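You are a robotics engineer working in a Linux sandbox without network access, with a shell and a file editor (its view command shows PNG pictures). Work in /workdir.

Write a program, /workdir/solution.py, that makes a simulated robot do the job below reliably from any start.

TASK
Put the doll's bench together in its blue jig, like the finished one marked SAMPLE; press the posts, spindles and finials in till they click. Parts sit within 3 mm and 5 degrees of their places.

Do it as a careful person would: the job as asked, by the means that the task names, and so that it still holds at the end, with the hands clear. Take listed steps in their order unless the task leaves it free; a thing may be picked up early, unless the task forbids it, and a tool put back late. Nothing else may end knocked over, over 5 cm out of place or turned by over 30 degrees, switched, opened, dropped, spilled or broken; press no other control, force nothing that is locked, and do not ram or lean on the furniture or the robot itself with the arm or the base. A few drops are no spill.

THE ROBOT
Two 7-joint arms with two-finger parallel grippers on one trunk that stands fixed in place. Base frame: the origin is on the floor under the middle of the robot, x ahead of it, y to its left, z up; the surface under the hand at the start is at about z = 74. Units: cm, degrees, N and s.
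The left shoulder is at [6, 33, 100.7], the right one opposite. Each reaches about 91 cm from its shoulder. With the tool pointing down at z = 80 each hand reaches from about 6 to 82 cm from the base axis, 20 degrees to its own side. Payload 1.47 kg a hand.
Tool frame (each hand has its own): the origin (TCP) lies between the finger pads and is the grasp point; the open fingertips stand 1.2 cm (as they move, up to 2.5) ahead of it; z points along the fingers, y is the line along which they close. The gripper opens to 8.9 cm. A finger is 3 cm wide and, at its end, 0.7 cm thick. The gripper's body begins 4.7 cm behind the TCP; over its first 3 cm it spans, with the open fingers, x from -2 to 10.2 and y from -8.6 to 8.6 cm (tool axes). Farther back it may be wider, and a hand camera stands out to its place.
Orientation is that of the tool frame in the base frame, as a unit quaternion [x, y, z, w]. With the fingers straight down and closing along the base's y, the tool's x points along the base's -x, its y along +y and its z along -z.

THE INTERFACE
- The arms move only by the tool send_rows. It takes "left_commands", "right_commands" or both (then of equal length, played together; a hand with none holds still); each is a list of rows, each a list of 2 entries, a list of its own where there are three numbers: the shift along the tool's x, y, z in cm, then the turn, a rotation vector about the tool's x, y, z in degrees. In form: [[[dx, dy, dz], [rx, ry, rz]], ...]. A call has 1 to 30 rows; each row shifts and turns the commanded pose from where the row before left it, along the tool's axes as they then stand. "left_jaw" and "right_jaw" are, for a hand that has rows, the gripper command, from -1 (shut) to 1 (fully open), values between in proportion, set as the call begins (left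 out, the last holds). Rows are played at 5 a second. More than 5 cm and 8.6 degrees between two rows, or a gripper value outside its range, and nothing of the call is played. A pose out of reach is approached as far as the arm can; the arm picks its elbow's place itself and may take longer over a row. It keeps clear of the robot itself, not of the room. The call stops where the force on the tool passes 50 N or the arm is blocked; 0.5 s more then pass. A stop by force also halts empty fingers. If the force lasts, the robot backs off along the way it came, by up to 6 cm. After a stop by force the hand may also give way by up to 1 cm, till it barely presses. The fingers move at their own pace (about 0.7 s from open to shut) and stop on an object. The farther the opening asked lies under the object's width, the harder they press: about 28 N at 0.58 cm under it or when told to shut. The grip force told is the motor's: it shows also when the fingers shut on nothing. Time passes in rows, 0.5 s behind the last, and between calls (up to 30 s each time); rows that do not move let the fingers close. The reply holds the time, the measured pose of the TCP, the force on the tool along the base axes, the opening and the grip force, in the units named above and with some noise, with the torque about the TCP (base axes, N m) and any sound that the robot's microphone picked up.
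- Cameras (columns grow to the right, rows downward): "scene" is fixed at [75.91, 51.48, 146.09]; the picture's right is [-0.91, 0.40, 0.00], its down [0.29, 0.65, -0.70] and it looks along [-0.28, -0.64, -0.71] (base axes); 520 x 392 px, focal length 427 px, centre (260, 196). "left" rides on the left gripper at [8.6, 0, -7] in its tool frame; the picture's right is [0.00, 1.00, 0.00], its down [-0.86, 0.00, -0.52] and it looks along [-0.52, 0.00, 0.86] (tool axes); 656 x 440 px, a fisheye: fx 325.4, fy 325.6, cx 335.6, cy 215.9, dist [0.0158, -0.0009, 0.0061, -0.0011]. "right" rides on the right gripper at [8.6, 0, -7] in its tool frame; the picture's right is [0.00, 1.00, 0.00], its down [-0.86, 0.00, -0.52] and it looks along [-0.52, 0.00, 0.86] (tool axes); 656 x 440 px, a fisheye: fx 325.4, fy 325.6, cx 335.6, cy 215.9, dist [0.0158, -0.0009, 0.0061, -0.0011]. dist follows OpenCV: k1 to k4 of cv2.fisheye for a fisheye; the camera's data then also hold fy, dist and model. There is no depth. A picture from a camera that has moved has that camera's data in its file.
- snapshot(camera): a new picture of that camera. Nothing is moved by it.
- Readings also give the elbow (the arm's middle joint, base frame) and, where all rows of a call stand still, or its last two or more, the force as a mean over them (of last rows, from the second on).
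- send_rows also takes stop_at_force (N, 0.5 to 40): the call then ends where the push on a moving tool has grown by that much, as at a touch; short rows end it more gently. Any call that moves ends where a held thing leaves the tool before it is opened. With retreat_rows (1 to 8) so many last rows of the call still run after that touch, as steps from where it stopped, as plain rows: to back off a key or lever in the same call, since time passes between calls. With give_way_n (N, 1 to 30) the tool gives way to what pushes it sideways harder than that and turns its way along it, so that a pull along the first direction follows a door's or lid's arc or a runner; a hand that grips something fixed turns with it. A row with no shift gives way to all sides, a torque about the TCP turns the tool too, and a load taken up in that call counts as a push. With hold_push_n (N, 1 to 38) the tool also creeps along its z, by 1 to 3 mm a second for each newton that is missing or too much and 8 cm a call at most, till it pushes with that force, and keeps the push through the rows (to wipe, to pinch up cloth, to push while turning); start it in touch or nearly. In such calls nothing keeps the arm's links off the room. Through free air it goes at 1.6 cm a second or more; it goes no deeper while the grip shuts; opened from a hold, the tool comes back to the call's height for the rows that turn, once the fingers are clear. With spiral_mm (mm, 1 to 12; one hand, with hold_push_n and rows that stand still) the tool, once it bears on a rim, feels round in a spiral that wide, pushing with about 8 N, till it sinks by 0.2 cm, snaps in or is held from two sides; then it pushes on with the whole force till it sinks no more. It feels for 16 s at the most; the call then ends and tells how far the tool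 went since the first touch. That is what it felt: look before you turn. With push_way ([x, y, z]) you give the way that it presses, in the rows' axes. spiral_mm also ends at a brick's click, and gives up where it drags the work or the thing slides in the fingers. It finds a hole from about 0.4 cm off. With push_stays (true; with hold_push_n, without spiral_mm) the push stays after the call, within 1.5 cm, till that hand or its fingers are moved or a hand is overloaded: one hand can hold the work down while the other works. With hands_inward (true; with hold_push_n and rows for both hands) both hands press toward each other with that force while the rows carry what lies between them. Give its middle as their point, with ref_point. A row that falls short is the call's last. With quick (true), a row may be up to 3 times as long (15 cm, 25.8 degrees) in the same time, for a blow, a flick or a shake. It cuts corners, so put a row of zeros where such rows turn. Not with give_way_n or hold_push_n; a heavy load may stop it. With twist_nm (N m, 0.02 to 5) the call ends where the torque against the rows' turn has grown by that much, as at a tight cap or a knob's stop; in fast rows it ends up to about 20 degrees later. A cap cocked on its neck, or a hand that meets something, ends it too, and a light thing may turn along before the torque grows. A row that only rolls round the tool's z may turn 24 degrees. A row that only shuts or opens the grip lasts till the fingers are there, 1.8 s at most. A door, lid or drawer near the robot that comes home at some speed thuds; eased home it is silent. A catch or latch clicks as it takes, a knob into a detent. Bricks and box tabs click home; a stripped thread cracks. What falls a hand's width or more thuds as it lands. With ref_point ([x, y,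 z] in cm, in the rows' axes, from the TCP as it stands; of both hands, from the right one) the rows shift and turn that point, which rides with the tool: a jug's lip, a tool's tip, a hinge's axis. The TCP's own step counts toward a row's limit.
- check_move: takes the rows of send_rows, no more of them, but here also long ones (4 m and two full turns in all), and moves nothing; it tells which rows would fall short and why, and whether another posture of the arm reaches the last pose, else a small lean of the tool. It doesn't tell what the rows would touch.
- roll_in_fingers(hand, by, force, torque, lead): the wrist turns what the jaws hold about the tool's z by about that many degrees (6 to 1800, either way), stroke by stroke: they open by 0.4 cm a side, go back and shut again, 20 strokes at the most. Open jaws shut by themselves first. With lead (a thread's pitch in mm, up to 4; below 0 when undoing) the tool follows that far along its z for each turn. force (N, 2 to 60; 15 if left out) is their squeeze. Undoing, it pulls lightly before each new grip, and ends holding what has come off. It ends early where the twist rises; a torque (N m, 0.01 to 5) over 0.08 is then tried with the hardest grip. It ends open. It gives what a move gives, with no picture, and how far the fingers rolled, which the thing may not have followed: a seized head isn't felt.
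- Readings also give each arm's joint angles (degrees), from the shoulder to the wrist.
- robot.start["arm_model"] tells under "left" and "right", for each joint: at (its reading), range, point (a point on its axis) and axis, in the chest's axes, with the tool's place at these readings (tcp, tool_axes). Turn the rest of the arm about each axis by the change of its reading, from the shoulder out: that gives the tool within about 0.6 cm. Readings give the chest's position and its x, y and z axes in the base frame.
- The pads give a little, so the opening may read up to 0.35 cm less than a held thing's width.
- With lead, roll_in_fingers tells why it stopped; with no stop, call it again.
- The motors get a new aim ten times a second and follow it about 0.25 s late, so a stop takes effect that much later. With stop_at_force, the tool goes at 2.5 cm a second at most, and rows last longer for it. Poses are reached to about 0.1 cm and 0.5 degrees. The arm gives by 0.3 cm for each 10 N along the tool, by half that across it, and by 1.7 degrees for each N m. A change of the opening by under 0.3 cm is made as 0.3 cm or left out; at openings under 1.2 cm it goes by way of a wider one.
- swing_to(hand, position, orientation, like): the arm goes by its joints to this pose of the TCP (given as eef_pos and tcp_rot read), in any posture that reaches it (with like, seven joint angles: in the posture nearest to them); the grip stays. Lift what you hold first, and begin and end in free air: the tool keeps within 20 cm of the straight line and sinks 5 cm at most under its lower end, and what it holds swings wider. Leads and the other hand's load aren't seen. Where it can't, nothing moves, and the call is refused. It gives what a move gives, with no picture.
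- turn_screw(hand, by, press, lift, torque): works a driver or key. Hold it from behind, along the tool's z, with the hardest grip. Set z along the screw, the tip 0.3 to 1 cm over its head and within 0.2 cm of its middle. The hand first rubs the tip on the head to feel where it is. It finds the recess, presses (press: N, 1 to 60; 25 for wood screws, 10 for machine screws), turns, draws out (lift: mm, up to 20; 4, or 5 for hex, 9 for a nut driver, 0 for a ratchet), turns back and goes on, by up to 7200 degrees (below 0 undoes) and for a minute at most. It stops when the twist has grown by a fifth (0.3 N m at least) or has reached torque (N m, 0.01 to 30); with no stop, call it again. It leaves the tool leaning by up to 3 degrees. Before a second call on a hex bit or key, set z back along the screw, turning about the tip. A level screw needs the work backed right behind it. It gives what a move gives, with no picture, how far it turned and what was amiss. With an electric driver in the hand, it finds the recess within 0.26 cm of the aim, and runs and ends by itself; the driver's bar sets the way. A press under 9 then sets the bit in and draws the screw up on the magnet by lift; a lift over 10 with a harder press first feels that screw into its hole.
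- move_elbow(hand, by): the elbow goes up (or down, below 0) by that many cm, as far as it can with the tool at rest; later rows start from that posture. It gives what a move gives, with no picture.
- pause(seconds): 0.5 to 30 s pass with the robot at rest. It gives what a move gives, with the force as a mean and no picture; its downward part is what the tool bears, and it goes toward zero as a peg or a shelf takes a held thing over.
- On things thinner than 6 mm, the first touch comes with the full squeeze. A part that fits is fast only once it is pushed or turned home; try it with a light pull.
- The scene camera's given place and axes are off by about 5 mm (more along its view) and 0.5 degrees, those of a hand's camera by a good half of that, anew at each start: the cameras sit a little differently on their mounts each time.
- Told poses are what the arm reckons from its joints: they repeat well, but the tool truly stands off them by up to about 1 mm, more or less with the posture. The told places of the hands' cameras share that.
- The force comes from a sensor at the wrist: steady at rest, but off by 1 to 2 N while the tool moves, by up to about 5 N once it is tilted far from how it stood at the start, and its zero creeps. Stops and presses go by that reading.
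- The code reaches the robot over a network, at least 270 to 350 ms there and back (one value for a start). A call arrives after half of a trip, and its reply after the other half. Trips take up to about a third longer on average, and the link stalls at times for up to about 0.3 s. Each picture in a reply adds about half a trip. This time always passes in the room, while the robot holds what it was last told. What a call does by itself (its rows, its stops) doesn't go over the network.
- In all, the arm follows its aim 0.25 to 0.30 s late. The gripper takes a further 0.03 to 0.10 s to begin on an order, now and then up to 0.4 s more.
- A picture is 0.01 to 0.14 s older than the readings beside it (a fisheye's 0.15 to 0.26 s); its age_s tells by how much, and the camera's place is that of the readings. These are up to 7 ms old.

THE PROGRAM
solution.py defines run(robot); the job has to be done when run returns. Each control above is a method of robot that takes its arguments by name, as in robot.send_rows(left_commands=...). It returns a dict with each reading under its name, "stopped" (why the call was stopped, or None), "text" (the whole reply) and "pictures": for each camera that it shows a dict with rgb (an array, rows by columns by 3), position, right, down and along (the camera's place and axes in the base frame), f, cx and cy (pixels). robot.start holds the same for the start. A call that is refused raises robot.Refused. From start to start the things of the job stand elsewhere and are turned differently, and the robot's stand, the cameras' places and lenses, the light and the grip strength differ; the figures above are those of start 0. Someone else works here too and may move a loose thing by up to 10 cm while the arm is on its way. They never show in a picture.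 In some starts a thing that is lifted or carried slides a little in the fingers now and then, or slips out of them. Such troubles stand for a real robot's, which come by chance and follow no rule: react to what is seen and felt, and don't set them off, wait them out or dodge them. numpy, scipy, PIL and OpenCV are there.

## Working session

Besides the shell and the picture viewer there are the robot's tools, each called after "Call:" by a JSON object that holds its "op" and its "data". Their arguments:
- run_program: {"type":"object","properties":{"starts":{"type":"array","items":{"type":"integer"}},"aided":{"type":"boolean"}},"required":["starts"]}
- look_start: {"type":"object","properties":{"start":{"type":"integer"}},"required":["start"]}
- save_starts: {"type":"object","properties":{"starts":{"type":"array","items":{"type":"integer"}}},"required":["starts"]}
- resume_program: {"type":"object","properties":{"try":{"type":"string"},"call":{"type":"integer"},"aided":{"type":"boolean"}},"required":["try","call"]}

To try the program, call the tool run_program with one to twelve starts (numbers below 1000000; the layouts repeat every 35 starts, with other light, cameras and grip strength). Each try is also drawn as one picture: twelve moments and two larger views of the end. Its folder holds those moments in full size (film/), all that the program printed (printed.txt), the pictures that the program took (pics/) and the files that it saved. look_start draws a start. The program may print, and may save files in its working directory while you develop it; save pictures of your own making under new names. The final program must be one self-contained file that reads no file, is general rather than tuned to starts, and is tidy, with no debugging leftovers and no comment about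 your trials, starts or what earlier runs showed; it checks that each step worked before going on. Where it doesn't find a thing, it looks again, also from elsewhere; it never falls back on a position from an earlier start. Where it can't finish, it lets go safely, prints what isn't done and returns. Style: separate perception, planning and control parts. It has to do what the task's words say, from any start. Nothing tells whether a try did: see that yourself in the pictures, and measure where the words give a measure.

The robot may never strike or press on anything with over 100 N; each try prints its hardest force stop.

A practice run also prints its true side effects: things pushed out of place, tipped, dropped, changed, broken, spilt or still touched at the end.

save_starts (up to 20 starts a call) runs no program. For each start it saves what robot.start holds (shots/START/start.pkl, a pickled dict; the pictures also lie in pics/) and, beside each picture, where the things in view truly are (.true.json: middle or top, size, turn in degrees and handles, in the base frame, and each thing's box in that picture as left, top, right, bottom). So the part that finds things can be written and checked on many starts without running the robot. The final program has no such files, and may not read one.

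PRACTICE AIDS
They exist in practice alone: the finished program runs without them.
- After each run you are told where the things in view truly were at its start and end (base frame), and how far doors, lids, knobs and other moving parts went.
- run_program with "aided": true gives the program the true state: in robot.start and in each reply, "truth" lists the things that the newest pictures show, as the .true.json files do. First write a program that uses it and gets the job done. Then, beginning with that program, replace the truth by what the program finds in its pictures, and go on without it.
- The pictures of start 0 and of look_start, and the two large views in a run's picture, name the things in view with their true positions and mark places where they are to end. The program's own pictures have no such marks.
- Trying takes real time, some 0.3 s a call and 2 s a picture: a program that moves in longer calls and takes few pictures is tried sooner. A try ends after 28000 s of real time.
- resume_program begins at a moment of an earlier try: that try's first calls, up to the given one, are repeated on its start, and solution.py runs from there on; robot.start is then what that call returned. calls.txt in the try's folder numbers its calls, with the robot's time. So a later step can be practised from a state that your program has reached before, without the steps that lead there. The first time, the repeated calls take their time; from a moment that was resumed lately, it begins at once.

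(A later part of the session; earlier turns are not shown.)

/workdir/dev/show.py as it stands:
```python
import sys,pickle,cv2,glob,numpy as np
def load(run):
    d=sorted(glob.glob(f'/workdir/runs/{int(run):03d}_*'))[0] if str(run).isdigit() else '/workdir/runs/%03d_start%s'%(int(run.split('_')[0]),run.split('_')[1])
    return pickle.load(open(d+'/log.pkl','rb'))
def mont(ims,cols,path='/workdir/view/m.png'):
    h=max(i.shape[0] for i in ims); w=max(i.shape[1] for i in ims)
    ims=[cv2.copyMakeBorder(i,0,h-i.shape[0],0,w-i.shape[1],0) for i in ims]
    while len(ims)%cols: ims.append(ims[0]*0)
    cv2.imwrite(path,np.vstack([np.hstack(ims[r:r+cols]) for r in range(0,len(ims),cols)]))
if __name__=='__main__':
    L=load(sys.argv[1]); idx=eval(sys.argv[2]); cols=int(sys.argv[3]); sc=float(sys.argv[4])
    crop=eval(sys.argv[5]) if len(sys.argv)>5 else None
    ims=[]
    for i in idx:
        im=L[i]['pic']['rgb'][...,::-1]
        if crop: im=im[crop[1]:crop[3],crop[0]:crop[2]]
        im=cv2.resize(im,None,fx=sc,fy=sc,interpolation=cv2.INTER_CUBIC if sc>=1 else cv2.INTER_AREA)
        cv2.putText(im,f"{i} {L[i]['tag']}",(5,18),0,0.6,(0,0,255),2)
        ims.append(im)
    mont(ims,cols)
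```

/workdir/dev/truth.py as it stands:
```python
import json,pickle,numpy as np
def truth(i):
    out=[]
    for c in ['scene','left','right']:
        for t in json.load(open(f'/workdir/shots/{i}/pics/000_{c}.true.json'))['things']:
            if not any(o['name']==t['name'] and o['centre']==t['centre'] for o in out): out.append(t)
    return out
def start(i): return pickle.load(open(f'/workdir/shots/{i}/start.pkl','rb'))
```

```bash
cd /workdir && cat src/e1_look.py src/e2_job.py
```

```text
# ======================================================================================
# The job: looking
# ======================================================================================

SURVEY = [(48, 42), (48, 24), (48, 7), (74, 7), (74, 24), (74, 42)]     # on each hand's own side
ALL_THINGS = Solid(pose([60, 0, 70]), np.array([60, 90, 22]))           # before they have been seen


class Lookout:
    """Takes the pictures that are needed, and keeps the scene true to them."""

    def __init__(self, hands, scene):
        self.hands, self.scene = hands, scene
        self.sweeps = 0
        self.uncalibrated = list(hands)
        self.watching = False       # whether the free hand stands where it sees the other's work

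    def obstacles(self):
        return self.scene.obstacles() if self.scene.room else [ALL_THINGS]

    def go_see(self, hand, target, tilts, distances, preference, obstacles, blockers=()):
        """Takes the camera to a good place for seeing the target; False if there is none."""
        if not hand.load:
            hand.prepare(FULL_OPENING, obstacles)
        poses, solids = viewpoints(target, tilts, distances), [*obstacles, *blockers]
        rays = sight_lines(poses, target)[1][:, 0]
        costs = rate(hand.chain, poses, np.vstack([hand.skin(), gripper_skin(0)]), solids + hand.other.solids(), 2.0)
        costs += preference(poses, unit(rays)) + norm(rays) / 10 + turn_angles(poses, hand.pose) / 150
        return hand.visit(poses, costs, obstacles) is not None

    def views_around(self, hand, target, count, tilts, distances):
        """Views of the target from sides that differ."""
        views, stops = [], []
        blockers = [solid for solid in self.obstacles() if solid.distances(target) > 0.3]

        def novelty(poses, _):
            return (-np.min([np.full(len(poses), 120)] + [turn_angles(poses, s) for s in stops], 0) / 20
                    - 5 * in_sight(poses, hand.gap, target[None], blockers))

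        for _ in range(count):
            if self.go_see(hand, target, tilts, distances, novelty, self.obstacles()):
                views.append(hand.look())
                stops.append(hand.pose)
        return views

    def sweep(self, hand):
        """Views of the hand's side of the table, from other places at each survey."""
        views, shift = [], 4 * heading(137 * self.sweeps) * (self.sweeps > 0)
        for x, y in SURVEY:
            if self.go_see(hand, shift + [x, y * hand.outward, TABLE_TOP + 1], (0, 12, 24), (32, 37),
                           lambda _, rays: 5 * np.linalg.norm(rays[:, :2], axis=1),
                           [ALL_THINGS, *self.obstacles()]):
                views.append(hand.look())
                views[-1].blockers += hand.held().solids(0.5) if hand.load else []
        hand.park([ALL_THINGS, *self.obstacles()])
        if views and hand in self.uncalibrated:
            balance(views)
        return views

    def survey(self):
        """Finds the jig and all the loose parts anew, with a second sweep if any is missing."""
        scene, views = self.scene, []
        wanted = Counter(spot.shape for spot in SPOTS if spot not in scene.placed)
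        wanted.subtract(hand.load.shape for hand in self.hands if hand.load)
        for _ in range(2):
            TAG[0] = "survey"
            views += [view for hand in self.hands for view in self.sweep(hand)]
            self.sweeps += 1
            bench = find_jig(Overview(views), scene.assembly(without=scene.doubtful), scene.bench)
            if bench is None:
                raise Setback("the jig was not found")
            if self.uncalibrated:
                self.update(bench, views, wanted)
                self.calibrate(bench)
            self.update(bench, views, wanted)
            NOTE("survey", self)
            if len(scene.loose) == sum(wanted.values()):
                break

    def update(self, bench, views, wanted):
        self.scene.bench = bench.frame
        self.scene.room, self.scene.loose = find_things(Overview(views), bench, wanted)

    def calibrate(self, bench):
        TAG[0] = "calib"
        for hand in list(self.uncalibrated):
            views = self.views_around(hand, place(bench.frame, JIG.half * Z), 5, (10, 25, 45), (21,))
            hand.park(self.obstacles())
            if not calibrate(bench, views):
                hand.camera.mount = pose()
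                raise Setback(f"the {hand.side} camera's views of the jig don't agree")
            self.uncalibrated.remove(hand)

    def refit(self, part, rivals, views):
        """Corrects a loose part by the best of the rival guesses."""
        best = best_of(rivals, views, self.scene.room.racks + self.scene.things(part))
        NOTE("refit", part, best)
        if best.support < 0.5 or best.seen < 20:
            raise Setback(f"the {part.shape.name} is no longer where it was seen")
        part.frame = best.frame

    def study(self, hand, part):
        """Finds from near by just how a part lies."""
        TAG[0] = "study"
        reach = (15, 19) if part.shape is FINIAL else (19, 24)
        views = self.views_around(hand, part.middle, 2 + overturned(part), (15, 35, 50), reach)
        if not views:
            raise Setback(f"the {part.shape.name} can't be seen from near by")
        along = part.frame[:3, :3] @ lie_of(part)[0][0]
        rivals = lying_guesses(part.shape, part.middle, bearing(along), self.scene.room.floor)
        self.refit(part, [*rivals, Guess(part.shape, part.frame, 0.3, 3, pivot=part.shape.middle)], views)

    def recheck(self, hand, part):
        """Makes sure, from just above a part, that it is still there, and corrects its place."""
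        TAG[0] = "recheck"
        twist = 0.7 if stands(part) else [0.3, 0.3, 12 / np.linalg.norm(part.solids()[0].half) ** 0.5 / 4]
        guess = Guess(part.shape, part.frame, [0.2, 0.2, 0.04], twist, pivot=part.shape.middle)
        self.refit(part, [guess], [hand.look()])

    def follow(self, hand):
        """Where the other hand's load is, by a picture from this one."""
        TAG[0] = "follow"
        held = hand.other.held()
        seen = best_of([Guess(held.shape, held.frame, 0.3, 2, pivot=hand.other.load.grip.hold[:3, 3])], [hand.look()])
        NOTE("refit", held, seen)
        return seen if seen.support > 0.6 and seen.seen > 40 else held

    def watch(self, hand, spot):
        """Has the free hand look at the other's work from the side."""
        part = Guess(spot.shape, shifted(hand.held().frame, (0.3 - HOVER) * Z))
        target = place(part.frame, spot.mating_points().mean(0))
        sight = unit(target - place(hand.pose, CAMERA_PLACE))
        lowered = [replace(solid, frame=shifted(solid.frame, -(HOVER + spot.depth) * Z))
                   for solid in hand.solids()]

        def preference(poses, rays):
            return (3 * np.abs(rays @ sight) - 1.5 * rays[:, 2]
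                    + sight_costs(self.scene, spot, part, poses, FULL_OPENING, hand.solids(False)))

        distances = (16, 20, 25) if isinstance(spot.shape, Lathe) else (22, 28)
        self.watching = self.go_see(hand.other, target, (45, 60, 75), distances, preference,
                                    self.obstacles(), lowered)
        NOTE("watch", self, hand, target)

    def look_at_work(self, hand):
        return [hand.look(), hand.other.look()] if self.watching else [hand.look()]

    def compare(self, spot, rivals, views):
        """The best of the guesses at a part near its spot; the bench is corrected along with it."""
        scene = self.scene
        level = pose(scene.bench[:3, 3], turn(Z * bearing(scene.bench[:3, 0])))
        base = Guess(scene.assembly(spot.base, spot), level, 0.25, [0.4, 0.4, 0.7], pivot=spot.frame[2, 3] * Z)
        others = scene.assembly(set(STAGES) - set(spot.base), spot).solids(level)
        hidden = others + rivals[0].solids(0.25)
        fit([base], views[:1], hidden)
        views = views[:1] + [view for view in views[1:] if register(view, base, (0.25, 0.5), hidden)]
        part = best_of(rivals, views, others + base.solids())
        fit([base, part], views, others)
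        NOTE("compare", base, part, rivals, views, spot)
        if base.support < 0.5:
            raise Setback("the bench was not seen where it had been")
        scene.bench = base.frame
        return part

    def measure(self, hand, spot):
        """Finds how the load sits in the fingers; returns the tool's pose with the load home."""
        TAG[0] = "measure"
        held, grip = hand.held(), hand.load.grip
        rivals = [Guess(held.shape, held.frame, [shift, 0.06, shift], [0.8, twist, 0.8],
                        hand.pose[:3, :3], place(grip.hold, 1.5 * Z))
                  for shift, twist in ((0.2, 1.5), (0.7, 7))]
        part = self.compare(spot, rivals, self.look_at_work(hand))
        if part.support < 0.55:
            raise Setback(f"the {part.shape.name} can't be made out in the fingers")
        hand.load = hand.load._replace(grip=grip._replace(hold=inverse(part.frame) @ hand.pose))
        return spot.nearest(self.scene.bench, part.frame) @ hand.load.grip.hold

    def judge(self, views):
        """Settles whether the doubtful part sits in its spot; False if it isn't made out at all."""
        scene, spot = self.scene, self.scene.doubtful
        frame = scene.bench @ spot.frame
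        rivals = [Guess(spot.shape, shifted(frame, Z * up), shift, twist)
                  for up, shift, twist in ((0.2 * spot.clicks, 0.1, 1), (spot.depth, 0.4, 4))]
        part = self.compare(spot, rivals, views)
        if part.support < 0.5:
            return False
        home = spot.nearest(scene.bench, part.frame)
        misses = place(part.frame, spot.mating_points()) - place(home, spot.mating_points())
        if (np.abs(misses) > [0.25, 0.25, 0.25 + 0.25 * spot.clicks]).any() or distance(part.frame, home)[1] > 5:
            scene.unplace(spot)
            scene.loose.append(part)
        scene.doubtful = None
        return True

    def inspect(self):
        """Looks at the doubtful part from several sides."""
        TAG[0] = "inspect"
        scene, spot = self.scene, self.scene.doubtful
        target = place(scene.bench @ spot.frame, spot.shape.middle)
        hand = max(self.hands, key=lambda own: own.outward * target[1])
        hand.other.park(self.obstacles())
        views = self.views_around(hand, target, 3, (45, 60, 75), (20, 26))
        if not views:
            raise Setback(f"the {spot.shape.name} can't be seen from near by")
        if not self.judge(views):
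            scene.unplace(spot)
            raise Setback(f"the {spot.shape.name} did not stay in its place")


# ======================================================================================
# The job: building
# ======================================================================================

PRESSING_FORCE, HOLDING_FORCE = 38, 8
MOST_STEPS, MOST_SETBACKS, MOST_PRESSES = 120, 8, 4


class Builder:
    """Carries out the steps, and checks each of them."""

    def __init__(self, robot):
        self.hands = left, right = Hand(robot, "left"), Hand(robot, "right")
        left.other, right.other = right, left
        self.scene = Scene()
        self.lookout = Lookout(self.hands, self.scene)
        self.presses = Counter()
        self.prepared = set()       # the shapes before whose turn the way has been cleared

    def park(self, hand):
        self.lookout.watching = False
        hand.park(self.lookout.obstacles())

    def plan_pickup(self, hands, parts, moving=False):
        spots = self.scene.open_spots(parts[0].shape)
        direct = not moving and direct_pickup(self.scene, hands, parts, spots)
        return direct or moving_pickup(self.scene, hands, parts)

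    def pick(self, pickup):
        """Looks at a part from near by, takes it and lifts it."""
        scene, hand, part = self.scene, pickup.hand, pickup.part
        NOTE("pick", pickup)
        self.park(hand.other)
        if not stands(part):
            self.lookout.study(hand, part)
            pickup = self.plan_pickup([hand], [part], pickup.spot is None)
            NOTE("pick", pickup)
            if not pickup:
                return
        grip, before = pickup.grip, part.frame
        hand.prepare(grip.opening, scene.obstacles())
        hand.travel(shifted(pickup.tool, APPROACH * Z), scene.obstacles())
        self.lookout.recheck(hand, part)
        spin = turn(Z * turn_vector(part.frame[:3, :3] @ before[:3, :3].T)[2] * (not stands(part)))
        middle = place(before, part.shape.middle)
        tool = pose(part.middle + spin @ (pickup.tool[:3, 3] - middle), spin @ pickup.tool[:3, :3])
        hand.line(shifted(tool, (APPROACH - 0.5) * Z))
        to_floor = isinstance(part.shape, Lathe) and not stands(part)
        if hand.touch(shifted(tool, -0.4 * to_floor * Z), 3.5, 0.3):
            if hand.pose[2, 3] > tool[2, 3] + 0.4:
                raise Setback(f"the fingers met something on their way down to the {part.shape.name}")
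            hand.play([shifted(hand.pose, 0.08 * Z)])
        hand.take(Load(part.shape, grip, lie_of(part), part.frame if stands(part) else None, pickup.spot))
        scene.loose = [other for other in scene.loose if other is not part]
        hand.rise(APPROACH)

    def put_down(self, hand):
        """Lays the load down where it can be taken well, or stands it back where it stood."""
        scene, load = self.scene, hand.load
        self.park(hand.other)
        if load.origin is None:
            poses, costs, frames = put_down_poses(scene, hand)
        else:
            poses, costs, frames = [load.origin @ load.grip.hold], [0], [load.origin]
        k = hand.visit([shifted(tool, APPROACH * Z) for tool in poses], costs, scene.obstacles())
        if k is None:
            raise Setback(f"no free place was found for the {load.shape.name}")
        NOTE("put_down", frames[k], costs[k])
        hand.touch(shifted(poses[k], -1.0 * Z), 3.5, 0.3)
        hand.release()
        scene.loose.append(Guess(load.shape, frames[k]))
        hand.rise(APPROACH)

    def hand_over(self, hand):
        """Passes the load to the other hand, which takes it from its upper side."""
        taker, load, obstacles = hand.other, hand.load, self.scene.obstacles()
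        self.park(taker)
        plans = hand_over_plans(self.scene, hand)
        k = hand.visit([frame @ load.grip.hold for _, frame, _ in plans], [cost for cost, *_ in plans], obstacles)
        if k is None:
            return self.put_down(hand)
        grip = plans[k][2]
        NOTE("hand_over", plans[k])
        taker.prepare(grip.opening + 1.5, obstacles)
        taker.travel(backed(hand.held().frame @ grip.hold), obstacles)
        tool = self.lookout.follow(taker).frame @ grip.hold
        taker.line(backed(tool))
        if taker.touch(tool, 4):
            taker.line(backed(tool), 1.2)
            raise Setback(f"the fingers met something on their way to the {load.shape.name}")
        taker.take(Load(load.shape, grip, load.shape.lies()[0], None, self.scene.next_spot(load.shape)))
        hand.release()
        hand.line(backed(hand.aim), 1.2)

    def bring_over(self, hand, spot):
        """Takes the load to just above its spot; False if that can't be done as it is held."""
        scene, grip = self.scene, hand.load.grip
        self.park(hand.other)
        frames = np.array([shifted(frame, (spot.depth + 0.3) * Z) for frame in spot.frames(scene.bench)])
        poses = np.array([shifted(frame, (HOVER - 0.3) * Z) @ grip.hold for frame in frames])
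        costs = place_costs(scene, hand, spot, [grip])[0] + turn_angles(poses, hand.pose) / 300
        costs += sight_costs(scene, spot, Guess(spot.shape, frames[0]), frames @ grip.hold, hand.gap, []) / 2
        if hand.visit(poses, costs, scene.obstacles()) is None:
            return False
        self.lookout.watch(hand, spot)
        return True

    def lower(self, hand, spot, home):
        """Lets the load down into its spot; True if it went in."""
        below = shifted(hand.aim, (home[2, 3] - hand.pose[2, 3] - 0.7) * Z)
        for force in (3, 6, 10):
            hand.touch(below, force, 0.15)
            depth = spot.depth + home[2, 3] - hand.pose[2, 3]
            NOTE("lower", force, depth, hand)
            if depth > spot.depth - 0.35:
                break
        return depth > max(ENTRY, spot.depth - 0.5)

    def insert(self, hand):
        """Puts the load into its spot, guided by the pictures of both hands."""
        scene, spot = self.scene, hand.load.spot
        if not self.bring_over(hand, spot):
            return self.put_down(hand)
        hand.clicked = False
        for attempt in range(7):
            home = self.lookout.measure(hand, spot)
            tips = place(inverse(hand.load.grip.hold), spot.mating_points())
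            entry = shifted(home, (spot.depth + 0.3) * Z)
            misses = place(entry, tips) - place(hand.pose, tips)
            NOTE("miss", misses)
            if (np.abs(misses) > np.array([0.06, 0.06, 0.3]) + 0.015 * attempt).any():
                hand.settle(entry, tips)
            elif self.lower(hand, spot, home):
                break
            else:
                hand.line(shifted(entry, Z), 1.0)
        else:
            hand.load = hand.load._replace(spot=None)
            raise Setback(f"the {spot.shape.name} would not go into its place")
        hand.release()
        scene.placed.append(spot)
        scene.clicked += [spot] if spot.clicks and hand.clicked else []
        scene.doubtful = spot
        hand.rise(APPROACH)
        TAG[0] = "judge"
        self.lookout.judge(self.lookout.look_at_work(hand))

    def press(self, spot):
        """Presses a part in with the shut fingertips till it clicks."""
        plans = pressing_plans(self.scene, self.hands, spot)
        if not plans:
            raise Setback(f"no way was found to press the {spot.shape.name}")
        _, hand, tool, rest = plans[0]
        NOTE("press", plans[0])
        self.park(hand.other)
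        for own, goal in [(hand, tool)] + ([] if rest is None else [(hand.other, rest)]):
            own.prepare(0, self.scene.obstacles())
            own.travel(shifted(goal, HOVER * Z), self.scene.obstacles())
        if rest is not None:
            if not hand.other.touch(shifted(rest, -0.8 * Z), 3, 0.2):
                raise Setback("the holding hand did not feel the bench")
            hand.other.bear_down(HOLDING_FORCE)
        hand.clicked, self.scene.doubtful = False, spot
        if not hand.touch(shifted(tool, -0.9 * Z), 3, 0.2):
            raise Setback(f"the {spot.shape.name} was not felt in its place")
        hand.push(PRESSING_FORCE)
        self.presses[spot] += 1
        if hand.clicked:
            self.scene.clicked.append(spot)
            self.scene.doubtful = None
        hand.line(shifted(tool, HOVER * Z), 1.0)
        if rest is not None:
            hand.other.line(shifted(rest, HOVER * Z), 1.0)
        if not hand.clicked:
            raise Setback(f"the {spot.shape.name} did not click")

    def step(self):
        """Does the next thing that is to be done; False if there is none."""
        scene = self.scene
        loaded = next((hand for hand in self.hands if hand.load), None)
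        shape = next((shape for shape in STAGES if scene.open_spots(shape)), None)
        unpressed = [spot for spot in scene.unpressed() if self.presses[spot] < MOST_PRESSES]
        if loaded and loaded.load.spot:
            self.insert(loaded)
        elif loaded:
            (self.hand_over if loaded.load.overturned else self.put_down)(loaded)
        elif scene.doubtful:
            self.lookout.inspect()
        elif unpressed:
            self.press(unpressed[0])
        elif shape is None:
            return False
        elif shape not in self.prepared:
            pickup = early_pickup(scene, self.hands, shape)
            if pickup:
                self.pick(pickup)
            else:
                self.prepared.add(shape)
        else:
            parts = [part for part in scene.loose if part.shape is shape]
            pickup = parts and self.plan_pickup(self.hands, parts)
            if not pickup:
                raise Setback(f"no {shape.name} was found within reach")
            self.pick(pickup)
        return True

    def withdraw(self):
        """Lifts the hands off whatever they were at, and takes them to their rests."""
        for hand in self.hands:
            hand.aim = hand.pose
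            if self.scene.room and hand.pose[2, 3] < hand.rest[2, 3] - 1:
                hand.touch(hand.chain.drawn_in(shifted(hand.pose, APPROACH * Z)), 12, 0.5)
        for hand in sorted(self.hands, key=lambda own: distance(own.pose, own.rest)[0]):
            self.park(hand)

    def work(self):
        """Goes through the steps; after a setback it withdraws and looks at everything again."""
        steps = 0
        for _ in range(MOST_SETBACKS):
            try:
                self.withdraw()
                self.lookout.survey()
                while steps < MOST_STEPS and self.step():
                    steps += 1
                return
            except (Setback, self.hands[0].robot.Refused) as setback:
                print(f"Setback: {setback}")
                for hand in self.hands:
                    hand.chain.shunned = [hand.pose, *hand.chain.shunned[:2]]

    def finish(self):
        """Lays down what is still held, takes the hands clear and tells what is left undone."""
        for action in [lambda h=hand: h.load and self.put_down(h) for hand in self.hands] + [self.withdraw]:
            try:
                action()
            except (Setback, self.hands[0].robot.Refused) as setback:
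                print(f"Setback: {setback}")
        undone = [f"{spot.shape.name} not in place" for spot in SPOTS if spot not in self.scene.placed]
        undone += [f"{spot.shape.name} not clicked in" for spot in self.scene.unpressed()]
        print("Not done: " + ", ".join(undone) if undone else "The bench is put together.")


def run(robot):
    builder = Builder(robot)
    builder.work()
    builder.finish()
```

```bash
cd /workdir && cat dev/trace.py dev/off.py dev/ed.py build.sh dev/t13.py dev/sb.sh; ls runs | tail -30; nproc
```

```text
import pickle, time as _time, traceback, sys
np.set_printoptions(suppress=True,linewidth=220,precision=2)
LOG=[]; TAG=['']; DETAIL=open('detail.txt','w') if __name__!='lib' else sys.stdout; NOW=[0.0]; B=[None]; FIRST=True
def D(*a): print(*a,file=DETAIL,flush=True)
def show_pose(F): return '%s yaw %.1f tilt %.1f'%(F[:3,3].round(2),bearing(F[:3,0]),angle_between(F[:3,2],Z))
def TRACE(h,reply,path,options):
    NOW[0]=reply['time']; e=h.pose[:3,3]-path[-1][:3,3]; a=turn_vector(h.pose[:3,:3]@path[-1][:3,:3].T)
    D('      %s t%.1f n%d p%s e%s a%s F%s g%.2f'%(h.side[0],reply['time'],len(path),h.pose[:3,3].round(2),e.round(2),a.round(1),h.force.round(1),h.gap),[v for k,v in options.items() if k!='push_way'] or '',(reply['stopped'] or '').replace('the force on the tool changed by as much as was asked','F').replace('the commanded pose now lies on the ','')[11:130],reply.get('heard') or '')
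def KEEP(h,picture,view):
    pic=dict(picture); 
    LOG.append(dict(tag=TAG[0],cam=h.side,pic=pic,T={x.side:x.pose for x in (h,h.other)},J={x.side:x.joints for x in (h,h.other)},gap=h.gap,gaps={x.side:x.gap for x in (h,h.other)},mount=h.camera.mount.copy(),tint=h.camera.mat_tint.copy(),state=freeze()))
    D('      picture',len(LOG)-1,TAG[0],h.side)
SHAPES={s.name:s for s in (JIG,*STAGES)}
def freeze():
    b=B[0]; s=b.scene; so=lambda x:(x.frame,x.half,x.radius)
    return dict(time=NOW[0],doubtful=s.doubtful and SPOTS.index(s.doubtful),bench=s.bench,room=s.room and (so(s.room.mat),[so(r) for r in s.room.racks]),loose=[(p.shape.name,p.frame) for p in s.loose],placed=[SPOTS.index(x) for x in s.placed],clicked=[SPOTS.index(x) for x in s.clicked],
      cams={h.side:(h.camera.mount,h.camera.mat_tint) for h in b.hands},loads={h.side:h.load and (h.load.shape.name,tuple(h.load.grip),h.load.lie,h.load.spot and SPOTS.index(h.load.spot),h.load.origin) for h in b.hands},prepared=[x.name for x in b.prepared],model=b.hands[0].robot.start['arm_model'])
def thaw(b,st):
    s=b.scene; s.bench=st['bench']; s.room=st['room'] and Room(Solid(*st['room'][0]),[Solid(*r) for r in st['room'][1]]); s.loose=[Guess(SHAPES[n],f) for n,f in st['loose']]
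    s.placed=[SPOTS[i] for i in st['placed']]; s.clicked=[SPOTS[i] for i in st['clicked']]; b.prepared={SHAPES[n] for n in st['prepared']}; b.lookout.uncalibrated=[]; s.doubtful=None if st.get('doubtful') is None else SPOTS[st['doubtful']]
    for h in b.hands:
        h.camera.mount,h.camera.mat_tint=st['cams'][h.side]; l=st['loads'][h.side]
        h.load=l and Load(SHAPES[l[0]],Grip(*l[1]),l[2],l[4] if len(l)>4 else None,None if l[3] is None else SPOTS[l[3]])
def lean(T): return round(angle_between(T[:3,2],-Z))
def NOTE(what,*a):
    if what=='survey':
        s=a[0].scene; D('SURVEY jig',show_pose(s.bench),'mat',s.room.mat.frame[:2,3],2*s.room.mat.half[:2],'racks',[(r.frame[:2,3].round(0).tolist(),(2*r.half[:2]).round(1).tolist()) for r in s.room.racks])
        D('   ',' | '.join('%s %s %.2f'%(p.shape.name[:4],p.middle.round(1),p.support) for p in s.loose))
    elif what=='pick':
        p=a[0]; D('PICK t%.0f'%NOW[0],p and (p.part.shape.name,p.hand.side,p.part.middle.round(1),'cost %.1f lean %d'%(p.cost,lean(p.tool)),p.spot and SPOTS.index(p.spot)))
    elif what=='refit': D('  refit',TAG[0],'moved',(a[1].middle-a[0].middle).round(2),'turn %.1f sup %.2f n%d'%(distance(a[0].frame,a[1].frame)[1],a[1].support,a[1].seen))
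    elif what=='watch': D('  watch',a[0].watching,'lean',lean(a[1].pose),'ray',(a[2]-place(a[1].other.pose,CAMERA_PLACE)).round(0))
    elif what=='compare':
        base,part,rivals,views,spot=a; rel=inverse(base.frame)@part.frame
        D('  %s views %d base %.2f n%d %s part %.2f n%d rel %s yaw %.1f tilt %.1f'%(TAG[0],len(views),base.support,base.seen,show_pose(base.frame),part.support,part.seen,(rel[:3,3]-spot.frame[:3,3]).round(2),bearing(rel[:3,0]),angle_between(rel[:3,2],Z)),'rival',[r is part for r in rivals].index(True),['%.2f'%r.support for r in rivals])
    elif what=='miss': D('  miss',a[0].round(2).tolist())
    elif what=='lower': D('  lower %d N depth %.2f'%a[:2],a[2].force.round(1),a[2].clicked)
    elif what=='put_down': D('PUT',show_pose(a[0]),'%.1f'%a[1])
    elif what=='press': c,h,t,r=a[0]; D('PRESS t%.0f'%NOW[0],h.side,'cost %.1f lean'%c,lean(t),r is not None and lean(r))
    elif what=='hand_over': D('HANDOVER %.1f'%a[0][0],show_pose(a[0][1]))
    elif what=='push': D('  push',a[0].round(1),a[1].round(2),a[2])
    else: D(what,*a)
_print=print
def print(*a,**k):
    if 'file' not in k:
        _print('t%.0f #%d'%(NOW[0],len(LOG)),*a); _print('>>>>',*a,file=DETAIL,flush=True)
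    else: _print(*a,**k)
RESUME=None
def run(robot):
    t0=_time.time(); c0=_time.process_time()
    try:
        if RESUME:
            st=pickle.load(open(RESUME[0]+'/steps.pkl','rb'))[RESUME[1]]; robot.start['arm_model']=st['model']
        b=B[0]=Builder(robot); steps=[]; step=b.step
        def logged():
            steps.append(freeze()); D('STEP',len(steps)-1,'t%.1f'%NOW[0]); pickle.dump(steps,open('steps.pkl','wb')); return step()
        b.step=logged
        if RESUME:
            thaw(b,st)
            try:
                for _ in range(RESUME[2]):
                    if not b.step(): break
                if RESUME[2]<50: return
            except Setback as e:
                print('Setback:',e)
                if RESUME[2]<50: return
                b.work()
        else: b.work()
        b.finish()
    except Exception: traceback.print_exc(file=sys.stdout)
    finally:
        pickle.dump(LOG,open('log.pkl','wb')); print('real %.0f cpu %.0f from %s'%(_time.time()-t0,_time.process_time()-c0,_time.strftime('%H:%M',_time.gmtime(t0))))
from lib import *
import types,lib,time
exec(open('/workdir/dev/trace.py').read().replace("DETAIL=open('detail.txt','w') if __name__!='lib' else sys.stdout","DETAIL=sys.stdout").split('_print=print')[0],lib.__dict__)
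from lib import *
S0=start(0)
def builder(e):
    """A Builder without a robot, in the state of a logged picture."""
    st=dict(S0); st['arm_model']=e['state']['model']
    b=Builder(types.SimpleNamespace(start=st)); thaw(b,e['state']); lib.B[0]=b
    for h in b.hands:
        h.pose=h.aim=e['T'][h.side]; h.joints=e['J'][h.side]; h.gap=e['gaps'][h.side]
    return b
def stepstate(run,k):
    a,s=run.split('_'); st=pickle.load(open('/workdir/runs/%03d_start%s/steps.pkl'%(int(a),s),'rb'))[k]
    S=dict(S0); S['arm_model']=st['model']; b=Builder(types.SimpleNamespace(start=S)); thaw(b,st); lib.B[0]=b
    for h in b.hands: put(h,h.rest)
    return b
def put(h,T): h.pose=h.aim=T; h.joints=h.chain.postures([T])[0][0]
def fake():
    def go(self,path):
        j=self.joints
        for f in path: (j,),_=self.chain.descend(f[None],j[None],8)
        self.pose=self.aim=path[-1]; self.joints=j
    Hand.go=go; Hand.swing=lambda s,g,j:put(s,g); Hand.grip=lambda s,g:setattr(s,'gap',g)
def lean(T): return round(angle_between(T[:3,2],-Z))
def tp(T): return '%s z%s x%s'%(T[:3,3].round(1),T[:3,2].round(2),T[:3,0].round(2))
def sub(path, old, new, count=1):
    path='/workdir/'+path
    s=open(path).read()
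    assert old in s, (path, old[:80])
    open(path,'w').write(s.replace(old,new,count))
def cut(path, start, end, new):
    """replace from start up to (not including) end; end None = to the end of file"""
    path='/workdir/'+path
    s=open(path).read(); a=s.index(start); b=len(s) if end is None else s.index(end,a+1)
    open(path,'w').write(s[:a]+new+s[b:])
#!/bin/bash
# usage: build.sh [python line to append]   (development build with tracing)
cd /workdir; cat src/[a-e]*.py dev/trace.py > solution.py; echo "$1" >> solution.py; python3 -m py_compile solution.py; python3 -m pyflakes solution.py 2>/dev/null | head
from lib import *
import time,sys,types
st=start(0)
H=[Hand(types.SimpleNamespace(start=st),s) for s in ('left','right')]
H[0].other,H[1].other=H[1],H[0]
def scene_of(i):
    T=truth(i); sc=Scene(); j=[t for t in T if 'jig' in t['name']][0]; yaw=j['yaw']+180*(heading(j['yaw']+90)[0]<0)
    sc.bench=pose(j['centre'],turn(Z*yaw)); l=np.mean([t['centre'] for t in T if 'bench leg' in t['name']],0)
    rk=lambda x,y,n:Solid(pose([x,y,75.8]),np.array([1.2,n/2,0.8]))
    sc.room=Room(Solid(pose([l[0]+9.3,l[1]-25.4,73.5]),np.array([16.2,41.6,1.5])),[rk(l[0],l[1],16),rk(l[0]+13,l[1]+.4,8.5),rk(l[0]+13,l[1]-52,20),rk(l[0],l[1]-52,8.4)])
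    for t in T:
        n=t['name']; c=np.array(t['centre'])
        if t['size'][2]>8: sc.loose.append(Guess({'leg':LEG,'post':POST,'spindle':SPINDLE}[n.split()[-1]],pose(c-4.45*Z)))
        elif 'finial' in n: sc.loose.append(next(lying_guesses(FINIAL,c,t['yaw']+(180 if c[2]>75 else 90),sc.room.floor)))
        elif 'jig' not in n: sc.loose.append(list(lying_guesses(SEAT if 'seat' in n else RAIL,c,t['yaw'],sc.room.floor))[2*(t['tilt']>60)])
    return sc
def lean(T): return round(angle_between(T[:3,2],-Z))
def mv(sc,p):
    sc.loose=[x for x in sc.loose if x is not p.part]; p.hand.load=Load(p.part.shape,p.grip,lie_of(p.part),None,None); p.hand.gap=p.grip.width
    if p.hand.load.overturned:
        t=time.time(); pl=hand_over_plans(sc,p.hand); print('handover',p.hand.side,p.grip.hold[:3,3].round(1),len(pl),'t%.0f'%(time.time()-t))
        for c,f,g in pl[:3]: print('   %.1f'%c,show_pose(f),f[:3,0].round(2),(f@p.grip.hold)[:3,2].round(2),(f@g.hold)[:3,2].round(2),g.hold[:3,3].round(1))
        p.hand.load=p.hand.load._replace(lie=p.part.shape.lies()[0],grip=working_grips(p.part.shape)[0])
    P,c,F=put_down_poses(sc,p.hand); k=c.argmin(); sc.loose.append(Guess(p.part.shape,F[k]))
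    return ' [mv %s%s %.0f l%d >%s %.0f]'%(p.part.shape.name[:2],p.hand.side[0].upper(),p.cost,lean(p.tool),F[k][:2,3].round(),c[k])
if __name__=='__main__':
 for i in eval(sys.argv[1]):
    sc=scene_of(i); out=''; t0=time.time()
    for shape,spots in STAGES.items():
        for n in range(3):
            p=early_pickup(sc,H,shape)
            if not p: break
            out+=' E'+mv(sc,p)
        for n in range(len(spots)+2):
            todo=sc.open_spots(shape)
            if not todo: break
            parts=[p for p in sc.loose if p.shape is shape]
            if not parts: out+=' NONE'; break
            p=direct_pickup(sc,H,parts,todo)
            if p:
                if p.cost>7: out+=' %s%s%.0f'%(p.part.shape.name[:2],p.hand.side[0].upper(),p.cost)
                sc.loose=[x for x in sc.loose if x is not p.part]; sc.placed.append(p.spot)
                if p.spot.clicks:
                    pl=pressing_plans(sc,H,p.spot)
                    if not pl: out+=' NOPRESS'
                    elif lean(pl[0][2])>10: out+=' p%d'%lean(pl[0][2])
                continue
            p=moving_pickup(sc,H,parts)
            if not p: out+=' [STUCK %s]'%shape.name; break
            out+=mv(sc,p)
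        for s in sc.open_spots(shape): sc.placed.append(s); out+=' !!'
        sc.loose=[x for x in sc.loose if x.shape is not shape]
    print(i,out,'t%.0f'%(time.time()-t0),flush=True)
#!/bin/bash
# usage: sb.sh run_start [lines before]
grep -B${2:-9} '^>>>> Setback' /workdir/runs/$1/detail.txt | cut -c1-${3:-210}
013_start18
014_start18
015_start18
016_start18
017_start18
018_start18
019_start18
020_start10
020_start12
020_start15
020_start16
020_start17
020_start28
021_start18
022_start18
023_start29
023_start33
023_start5
024_start43
024_start45
024_start46
024_start47
024_start50
024_start51
024_start52
024_start56
024_start57
024_start62
024_start64
024_start68
2
```

```bash
cd /workdir && for s in 46 47 52 57 64 68; do echo "=== $s"; grep '^>>>>' runs/024_start$s/detail.txt | cut -c1-160; done; ls runs/024_start46; for s in 29 33 5; do echo "=== $s"; grep '^>>>>' runs/023_start$s/detail.txt | cut -c1-160; done
```

```text
=== 46
>>>> Setback: the finial can't be made out in the fingers
>>>> Setback: the left hand was stopped: stopped in row 5 (right hand): the held thing left the tool; the commanded pose is now the measured one
>>>> Setback: the finial slipped out of the fingers
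>>>> Setback: the finial is no longer where it was seen
>>>> Setback: no finial was found within reach
>>>> Setback: the finial is no longer where it was seen
>>>> Setback: the finial is no longer where it was seen
>>>> Setback: no finial was found within reach
>>>> Not done: finial not in place, finial not in place
>>>> real 4105 cpu 385 from 07:53
=== 47
>>>> Setback: the crest rail slipped out of the fingers
>>>> Setback: the seat is no longer where it was seen
>>>> Setback: no crest rail was found within reach
>>>> Setback: no crest rail was found within reach
>>>> Setback: no crest rail was found within reach
>>>> Setback: no crest rail was found within reach
>>>> Setback: no crest rail was found within reach
>>>> Setback: no crest rail was found within reach
>>>> Not done: crest rail not in place, finial not in place, finial not in place
>>>> real 4037 cpu 383 from 07:52
=== 52
>>>> Setback: the spindle can't be made out in the fingers
>>>> Setback: the spindle is no longer where it was seen
>>>> Setback: the spindle slipped out of the fingers
>>>> Setback: the spindle would not go into its place
>>>> Setback: the spindle slipped out of the fingers
>>>> Setback: no spindle was found within reach
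>>>> Setback: no spindle was found within reach
>>>> Setback: no spindle was found within reach
>>>> Not done: spindle not in place, crest rail not in place, finial not in place, finial not in place
>>>> real 3802 cpu 294 from 07:53
=== 57
>>>> Setback: the spindle slipped out of the fingers
>>>> Setback: the spindle is no longer where it was seen
>>>> Setback: no spindle was found within reach
>>>> Setback: no spindle was found within reach
>>>> Setback: no spindle was found within reach
>>>> Setback: no spindle was found within reach
>>>> Setback: no spindle was found within reach
>>>> Setback: no spindle was found within reach
>>>> Not done: spindle not in place, spindle not in place, crest rail not in place, finial not in place, finial not in place
>>>> real 3667 cpu 338 from 07:52
=== 64
>>>> Setback: the left hand fell short of its aim
>>>> Setback: no finial was found within reach
>>>> The bench is put together.
>>>> real 3624 cpu 201 from 07:52
=== 68
>>>> The bench is put together.
>>>> real 3613 cpu 200 from 07:52
calls.txt
detail.txt
film
film.png
log.pkl
pics
printed.txt
solution.py
steps.pkl
=== 29
>>>> Setback: the bench is no longer where it was seen
>>>> Setback: the spindle can't be made out in the fingers
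>>>> Setback: the spindle can't be made out in the fingers
>>>> Setback: no free place was found for the spindle
>>>> Not done: spindle not in place, spindle not in place, crest rail not in place, finial not in place, finial not in place
>>>> real 1662 cpu 113 from 06:57
=== 33
>>>> Setback: no leg was found within reach
>>>> Setback: the bench is no longer where it was seen
>>>> Setback: the left hand was stopped: stopped in row 3 (left hand): the held thing left the tool; the commanded pose is now the measured one
>>>> Not done: spindle not in place, spindle not in place, crest rail not in place, finial not in place, finial not in place, spindle not clicked in
>>>> real 1512 cpu 128 from 06:57
=== 5
>>>> Setback: the left hand was stopped: stopped in row 3 (left hand): the held thing left the tool; the commanded pose is now the measured one
>>>> The bench is put together.
>>>> real 2260 cpu 141 from 06:57
```

```bash
cd /workdir && grep -h -B3 'slipped out' runs/02[34]_start*/detail.txt | cut -c1-200; cat dev/lib.py; cat shots/5/pics/000_scene.true.json | head -c 1500
```

```text
      picture 140 survey left
      l t1364.8 n9 p[ 56.12  54.96 100.7 ] e[ 0.12 -0.03  0.  ] a[-0.1 -0.2  0.1] F[ 0.  -0.3  0.4] g8.87   
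      r t1367.5 n7 p[ 40.74 -41.76 102.1 ] e[ 0.    0.02 -0.01] a[ 0.2 -0.1  0. ] F[ 1.3  1.4 -0.7] g0.00   
>>>> Setback: the finial slipped out of the fingers
--
      r t235.4 n4 p[ 86.51 -11.13  81.92] e[-0.06  0.21  0.16] a[0.3 0.1 0.4] F[-1.   1.4  0.3] g1.68   
STEP 1 t235.4
      r t240.8 n30 p[ 85.35 -10.89  92.16] e[ 39.26 -11.24   0.35] a[  10.6   -6.7 -127.1] F[-0.9  1.1  1.3] g0.00  row 4 (right hand): the held thing left the tool; the commanded pose is now the meas
>>>> Setback: the crest rail slipped out of the fingers
--
      r t1250.5 n4 p[ 77.76 -23.93  81.52] e[ 0.01 -0.11  0.01] a[-0.2  0.2 -0.2] F[-0.1 -0.4 -0.2] g1.15   
STEP 39 t1250.5
      r t1260.2 n14 p[51.59  0.55 84.51] e[ 5.68 -5.36  4.02] a[-0.8  2.8 -7.8] F[-0.3  0.4 -0.1] g0.00  row 11 (right hand): the held thing left the tool; the commanded pose is now the measured one 
>>>> Setback: the spindle slipped out of the fingers
--
      l t1446.4 n30 p[ 55.99  55.1  100.61] e[-0.02  0.09 -0.08] a[-0.1 -0.3 -0.2] F[-0.4  0.1  0.4] g0.81   
      l t1447.7 n1 p[ 55.97  55.07 100.56] e[-0.04  0.06 -0.13] a[-0.2 -0.3 -0.2] F[-0.4  0.3  0. ] g0.81   
      l t1450.0 n6 p[ 43.41  46.58 101.68] e[ 3.71  2.63 -0.43] a[2.7 4.6 0.2] F[-0.1  0.3  0.3] g0.00  row 4 (left hand): the held thing left the tool; the commanded pose is now the measured one thud
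>>>> Setback: the spindle slipped out of the fingers
--
      l t1025.0 n4 p[ 72.15 -14.33  87.32] e[-0.02  0.12 -0.11] a[0.4 0.3 0.2] F[-0.1 -0.2 -1.6] g0.88   
STEP 30 t1025.0
      l t1027.0 n16 p[ 72.29 -14.26 100.17] e[  1.49 -22.92   4.62] a[ 0.5  0.4 30.4] F[-0.1  0.  -1.5] g0.00  row 4 (left hand): the held thing left the tool; the commanded pose is now the measured o
>>>> Setback: the spindle slipped out of the fingers
import glob
import pickle
for f in sorted(glob.glob('/workdir/src/[a-e]*.py')): exec(compile(open(f).read(),f,'exec'))
from truth import truth,start
from show import load,mont
np.set_printoptions(suppress=True,linewidth=200,precision=3)
def draw(view,guesses,blockers=(),sc=2,crop=None,rad=1):
    im=cv2.resize(view.image[...,::-1].astype(np.uint8),None,fx=sc,fy=sc,interpolation=cv2.INTER_CUBIC); allp=[]
    for g in guesses:
        p=Probe(view,g,sum((o.solids() for o in guesses if o is not g),list(blockers)),2.5)
        if not len(p.points): continue
        off,s=p.matches(1.0); uv=view.project(p.points); allp.append(uv)
        for q,o,ss in zip(uv,off,s):
            cv2.circle(im,tuple(np.rint(((q+0.5)*sc-0.5)*16).astype(int)),rad*16,(0,255,0) if ss>.25 and abs(o)<1 else (0,0,255),-1,cv2.LINE_AA,4)
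    if crop and allp:
        c=(np.vstack(allp).min(0)+np.vstack(allp).max(0))/2*sc; w,h=crop
        x=int(np.clip(c[0]-w/2,0,max(im.shape[1]-w,0))); y=int(np.clip(c[1]-h/2,0,max(im.shape[0]-h,0))); im=im[y:y+h,x:x+w]
    return im
def show_pose(F): return '%s yaw %.2f tilt %.2f'%(F[:3,3].round(3),bearing(F[:3,0]),angle_between(F[:3,2],Z))
def mk(e,cams=None):
    c=Camera(e['mount'].copy(),e['tint'].copy()) if cams is None else cams[e['cam']]
    return View(e['pic'],c,finger_solids(e['T'][e['cam']],e['gap']))
def refine_profile(shape,pairs,smooth=0.02):
    """pairs: list of (guess, views). Linear update of the profile's heights and radii."""
    P=shape.profile; n=len(P); A=[];b=[]
    for g,V in pairs:
        for v in V:
            p=Probe(v,g,[],3)
            if not len(p.points): continue
            off,s=p.matches(1.5); loc=place(inverse(g.frame),p.points); ac=p.across@g.frame[:3,:3]
            for q,a,o,ss,px in zip(loc,ac,off,s,p.pixel[:,0]):
                if ss<0.35: continue
                sr=np.array([q[2],np.hypot(q[0],q[1])]); rad=unit(q[:2]); best=(9,0,0)
                for i in range(n-1):
                    d=P[i+1]-P[i]; t=np.clip((sr-P[i])@d/(d@d),0,1); e=np.linalg.norm(P[i]+t*d-sr)
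                    if e<best[0]: best=(e,i,t)
                _,i,t=best; row=np.zeros((n,2)); c=np.array([a[2],a[:2]@rad])/px; row[i]=(1-t)*c; row[i+1]=t*c
                A.append(row.ravel()); b.append(o)
    A=np.array(A); b=np.array(b); pri=np.tile([1/0.04,1/0.05],n); pri[0]=pri[-2]=1e4; x=np.zeros(2*n)
    for _ in range(4):
        w=1/(1+((b-A@x)/0.5)**2); x=np.linalg.solve(A.T*w@A+np.diag(pri**2),A.T*w@b)
    print('rms',np.std(b).round(2),np.std(b-A@x).round(2),len(b))
    Q=P+x.reshape(n,2)
    for i in range(1,n): Q[i,0]=max(Q[i,0],Q[i-1,0]+0.002)
    shape.profile=Q; shape.length,shape.radius=Q.max(0)
Block.solid=Lathe.solid=lambda s,f,m=0: s.solids(f,m)[0]
{"time_s": 0.0, "things": [{"name": "blue leg jig", "centre": [63.7, 5.8, 76.7], "size": [24.0, 9.0, 3.4], "yaw": -88.0, "tilt": 0, "foot_top_z": [75.0, 78.4], "box": [244, 198, 360, 294]}, {"name": "doll bench leg", "centre": [55.0, 34.2, 79.4], "size": [1.6, 1.6, 8.9], "yaw": -90.0, "tilt": 0, "foot_top_z": [75.0, 83.9], "box": [364, 140, 375, 166]}, {"name": "doll bench leg", "centre": [55.0, 29.8, 79.4], "size": [1.6, 1.6, 8.9], "yaw": -90.0, "tilt": 0, "foot_top_z": [75.0, 83.9], "box": [352, 147, 362, 173]}, {"name": "doll bench leg", "centre": [55.0, 25.4, 79.4], "size": [1.6, 1.6, 8.9], "yaw": -90.0, "tilt": 0, "foot_top_z": [75.0, 83.9], "box": [338, 155, 348, 181]}, {"name": "doll bench leg", "centre": [55.0, 21.0, 79.4], "size": [1.6, 1.6, 8.9], "yaw": -90.0, "tilt": 0, "foot_top_z": [75.0, 83.9], "box": [325, 163, 334, 189]}, {"name": "doll bench seat", "centre": [48.7, 7.0, 75.8], "size": [23.0, 5.8, 1.6], "yaw": 65.0, "tilt": 0, "foot_top_z": [75.0, 76.6], "box": [210, 182, 316, 221]}, {"name": "crest rail", "centre": [78.9, 9.3, 76.3], "size": [22.6, 1.6, 2.6], "yaw": -70.0, "tilt": 0, "foot_top_z":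 [75.0, 77.6], "box": [340, 239, 397, 336]}, {"name": "pale back spindle", "centre": [68.0, -15.5, 79.6], "size": [1.2, 1.2, 8.9], "yaw": -90.0, "tilt": 0, "foot_top_z": [75.2, 84.1], "box": [227, 291, 234, 319]}, {"name": "pale back spindle", "centre": [68.0, -19.9, 79.6], "size": [1.2, 1.2, 8.9], "yaw": -90.0, "tilt": 0, "foot_top_z": [75.2, 84.1], "box": [205, 306
```

```bash
cd /workdir && cat dev/t18.py dev/show.py | head -80; grep -h '^SURVEY' runs/024_start*/detail.txt | cut -c1-260 | awk 'NR%3==1' | head -12
```

```text
from off import *
lib.AREA[1,0]=112
ims=[]
for run in ('24_46','24_47','24_52','24_68'):
    L=load(run); e=L[24]; cams={s:Camera(*[x.copy() for x in e['state']['cams'][s]]) for s in ('left','right')}
    V=[mk(x,cams) for x in L[:12]]; o=Overview(V); mat=Solid(*e['state']['room'][0])
    pts=o.points(74.6); acc=0; W=0
    for v,(t,w) in zip(V,o.layer(74.6)): w=w**6+1e-9*v.shows(pts); acc=acc+w[...,None]*v.colours(v.project(pts)); W=W+w[...,None]
    im=(acc/(W+1e-12)).astype(np.uint8)[...,::-1].copy()
    for x in range(30,112,10): cv2.line(im,(int((x-26)/CELL),0),(int((x-26)/CELL),8),(0,0,255),1)
    ims.append(im[::-1])
    sample=Group([(s.shape,s.frame) for s in SPOTS])
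    for h in (82.5,83.5,84.5):
        m=list(o.matches(o.share(h,BROWN),23,5.8,0.15))[:1]
        for p,yaw in m:
            g=best_of([Guess(sample,pose([*p,h-8.1],turn(Z*(yaw+k))),[1,1,0.6],[0.3,0.3,2]) for k in (0,180)],o.views_of(np.array([*p,h])))
            print(run,h,show_pose(g.frame),'%.2f'%g.support,'mat',mat.frame[:2,3].round(1))
mont(ims,4)
import sys,pickle,cv2,glob,numpy as np
def load(run):
    d=sorted(glob.glob(f'/workdir/runs/{int(run):03d}_*'))[0] if str(run).isdigit() else '/workdir/runs/%03d_start%s'%(int(run.split('_')[0]),run.split('_')[1])
    return pickle.load(open(d+'/log.pkl','rb'))
def mont(ims,cols,path='/workdir/view/m.png'):
    h=max(i.shape[0] for i in ims); w=max(i.shape[1] for i in ims)
    ims=[cv2.copyMakeBorder(i,0,h-i.shape[0],0,w-i.shape[1],0) for i in ims]
    while len(ims)%cols: ims.append(ims[0]*0)
    cv2.imwrite(path,np.vstack([np.hstack(ims[r:r+cols]) for r in range(0,len(ims),cols)]))
if __name__=='__main__':
    L=load(sys.argv[1]); idx=eval(sys.argv[2]); cols=int(sys.argv[3]); sc=float(sys.argv[4])
    crop=eval(sys.argv[5]) if len(sys.argv)>5 else None
    ims=[]
    for i in idx:
        im=L[i]['pic']['rgb'][...,::-1]
        if crop: im=im[crop[1]:crop[3],crop[0]:crop[2]]
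        im=cv2.resize(im,None,fx=sc,fy=sc,interpolation=cv2.INTER_CUBIC if sc>=1 else cv2.INTER_AREA)
        cv2.putText(im,f"{i} {L[i]['tag']}",(5,18),0,0.6,(0,0,255),2)
        ims.append(im)
    mont(ims,cols)
SURVEY jig [59.97 -1.23 76.67] yaw -53.1 tilt 0.0 mat [64.25  2.2 ] [83.1 31.8] racks [([68.0, -24.0], [2.7, 19.8]), ([55.0, 28.0], [15.6, 3.0]), ([68.0, 28.0], [8.4, 2.7]), ([55.0, -23.0], [7.8, 2.1])]
SURVEY jig [59.99 -1.26 76.67] yaw -53.2 tilt 0.1 mat [64.4  2.2] [83.1 32.1] racks [([55.0, 28.0], [16.2, 3.0]), ([68.0, -24.0], [19.2, 2.1]), ([68.0, 28.0], [7.5, 2.1]), ([55.0, -23.0], [7.5, 2.1])]
SURVEY jig [60.01 -1.26 76.68] yaw -53.2 tilt 0.1 mat [64.25  2.2 ] [83.1 31.8] racks [([55.0, 28.0], [15.9, 3.0]), ([68.0, -24.0], [19.2, 2.1]), ([55.0, -23.0], [7.5, 2.4]), ([68.0, 28.0], [7.5, 2.1])]
SURVEY jig [67.57 -7.97 76.77] yaw -90.1 tilt 0.5 mat [69.5 -7.7] [83.1 32.1] racks [([73.0, -34.0], [19.8, 2.7]), ([60.0, 18.0], [15.9, 2.7]), ([73.0, 18.0], [8.4, 2.7]), ([60.0, -33.0], [7.8, 2.7])]
SURVEY jig [67.57 -7.96 76.73] yaw -90.2 tilt 0.3 mat [69.5 -7.7] [83.1 32.1] racks [([73.0, -34.0], [19.8, 2.7]), ([60.0, 18.0], [3.0, 16.2]), ([73.0, 18.0], [8.4, 2.7]), ([60.0, -33.0], [8.1, 2.4])]
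SURVEY jig [67.53 -8.1  76.7 ] yaw -90.1 tilt 0.3 mat [69.5 -7.7] [32.1 83.1] racks [([60.0, 18.0], [3.0, 16.2]), ([73.0, -34.0], [19.5, 2.1]), ([60.0, -33.0], [7.8, 2.4]), ([73.0, 18.0], [8.1, 2.1])]
SURVEY jig [67.6  -7.94 76.76] yaw -90.1 tilt 0.1 mat [69.5 -7.7] [83.1 32.1] racks [([60.0, 18.0], [16.2, 2.9]), ([73.0, -34.0], [19.2, 2.1]), ([73.0, 18.0], [8.1, 2.4]), ([60.0, -33.0], [7.8, 2.4])]
SURVEY jig [67.63 -7.98 76.73] yaw -90.1 tilt 0.2 mat [69.5 -7.7] [83.1 32.1] racks [([60.0, 18.0], [16.2, 3.0]), ([73.0, -34.0], [2.1, 19.5]), ([73.0, 18.0], [8.1, 2.4]), ([60.0, -33.0], [8.1, 2.4])]
SURVEY jig [72.44  4.66 76.69] yaw -73.9 tilt 0.3 mat [69.2  7.3] [83.1 32.1] racks [([73.0, -19.0], [19.5, 2.7]), ([60.0, 33.0], [15.9, 3.0]), ([73.0, 33.0], [8.1, 2.4]), ([60.0, -18.0], [7.8, 2.1])]
SURVEY jig [72.5   4.67 76.62] yaw -74.0 tilt 0.1 mat [69.2  7.3] [83.1 32.1] racks [([60.0, 33.0], [16.2, 3.0]), ([73.0, -19.0], [19.8, 2.4]), ([73.0, 33.0], [8.1, 2.4]), ([60.0, -18.0], [7.8, 2.1])]
SURVEY jig [72.48  4.64 76.72] yaw -73.9 tilt 0.1 mat [69.2  7.3] [83.1 32.1] racks [([60.0, 33.0], [16.2, 3.3]), ([73.0, -19.0], [2.4, 19.5]), ([73.0, 33.0], [8.1, 2.4]), ([60.0, -18.0], [7.8, 2.1])]
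SURVEY jig [69.32 11.11 76.67] yaw -90.2 tilt 0.1 mat [69.35  7.3 ] [83.1 32.4] racks [([73.0, -19.0], [20.1, 2.7]), ([60.0, 33.0], [3.0, 16.2]), ([73.0, 33.0], [8.4, 2.7]), ([60.0, -18.0], [7.8, 2.1])]
```

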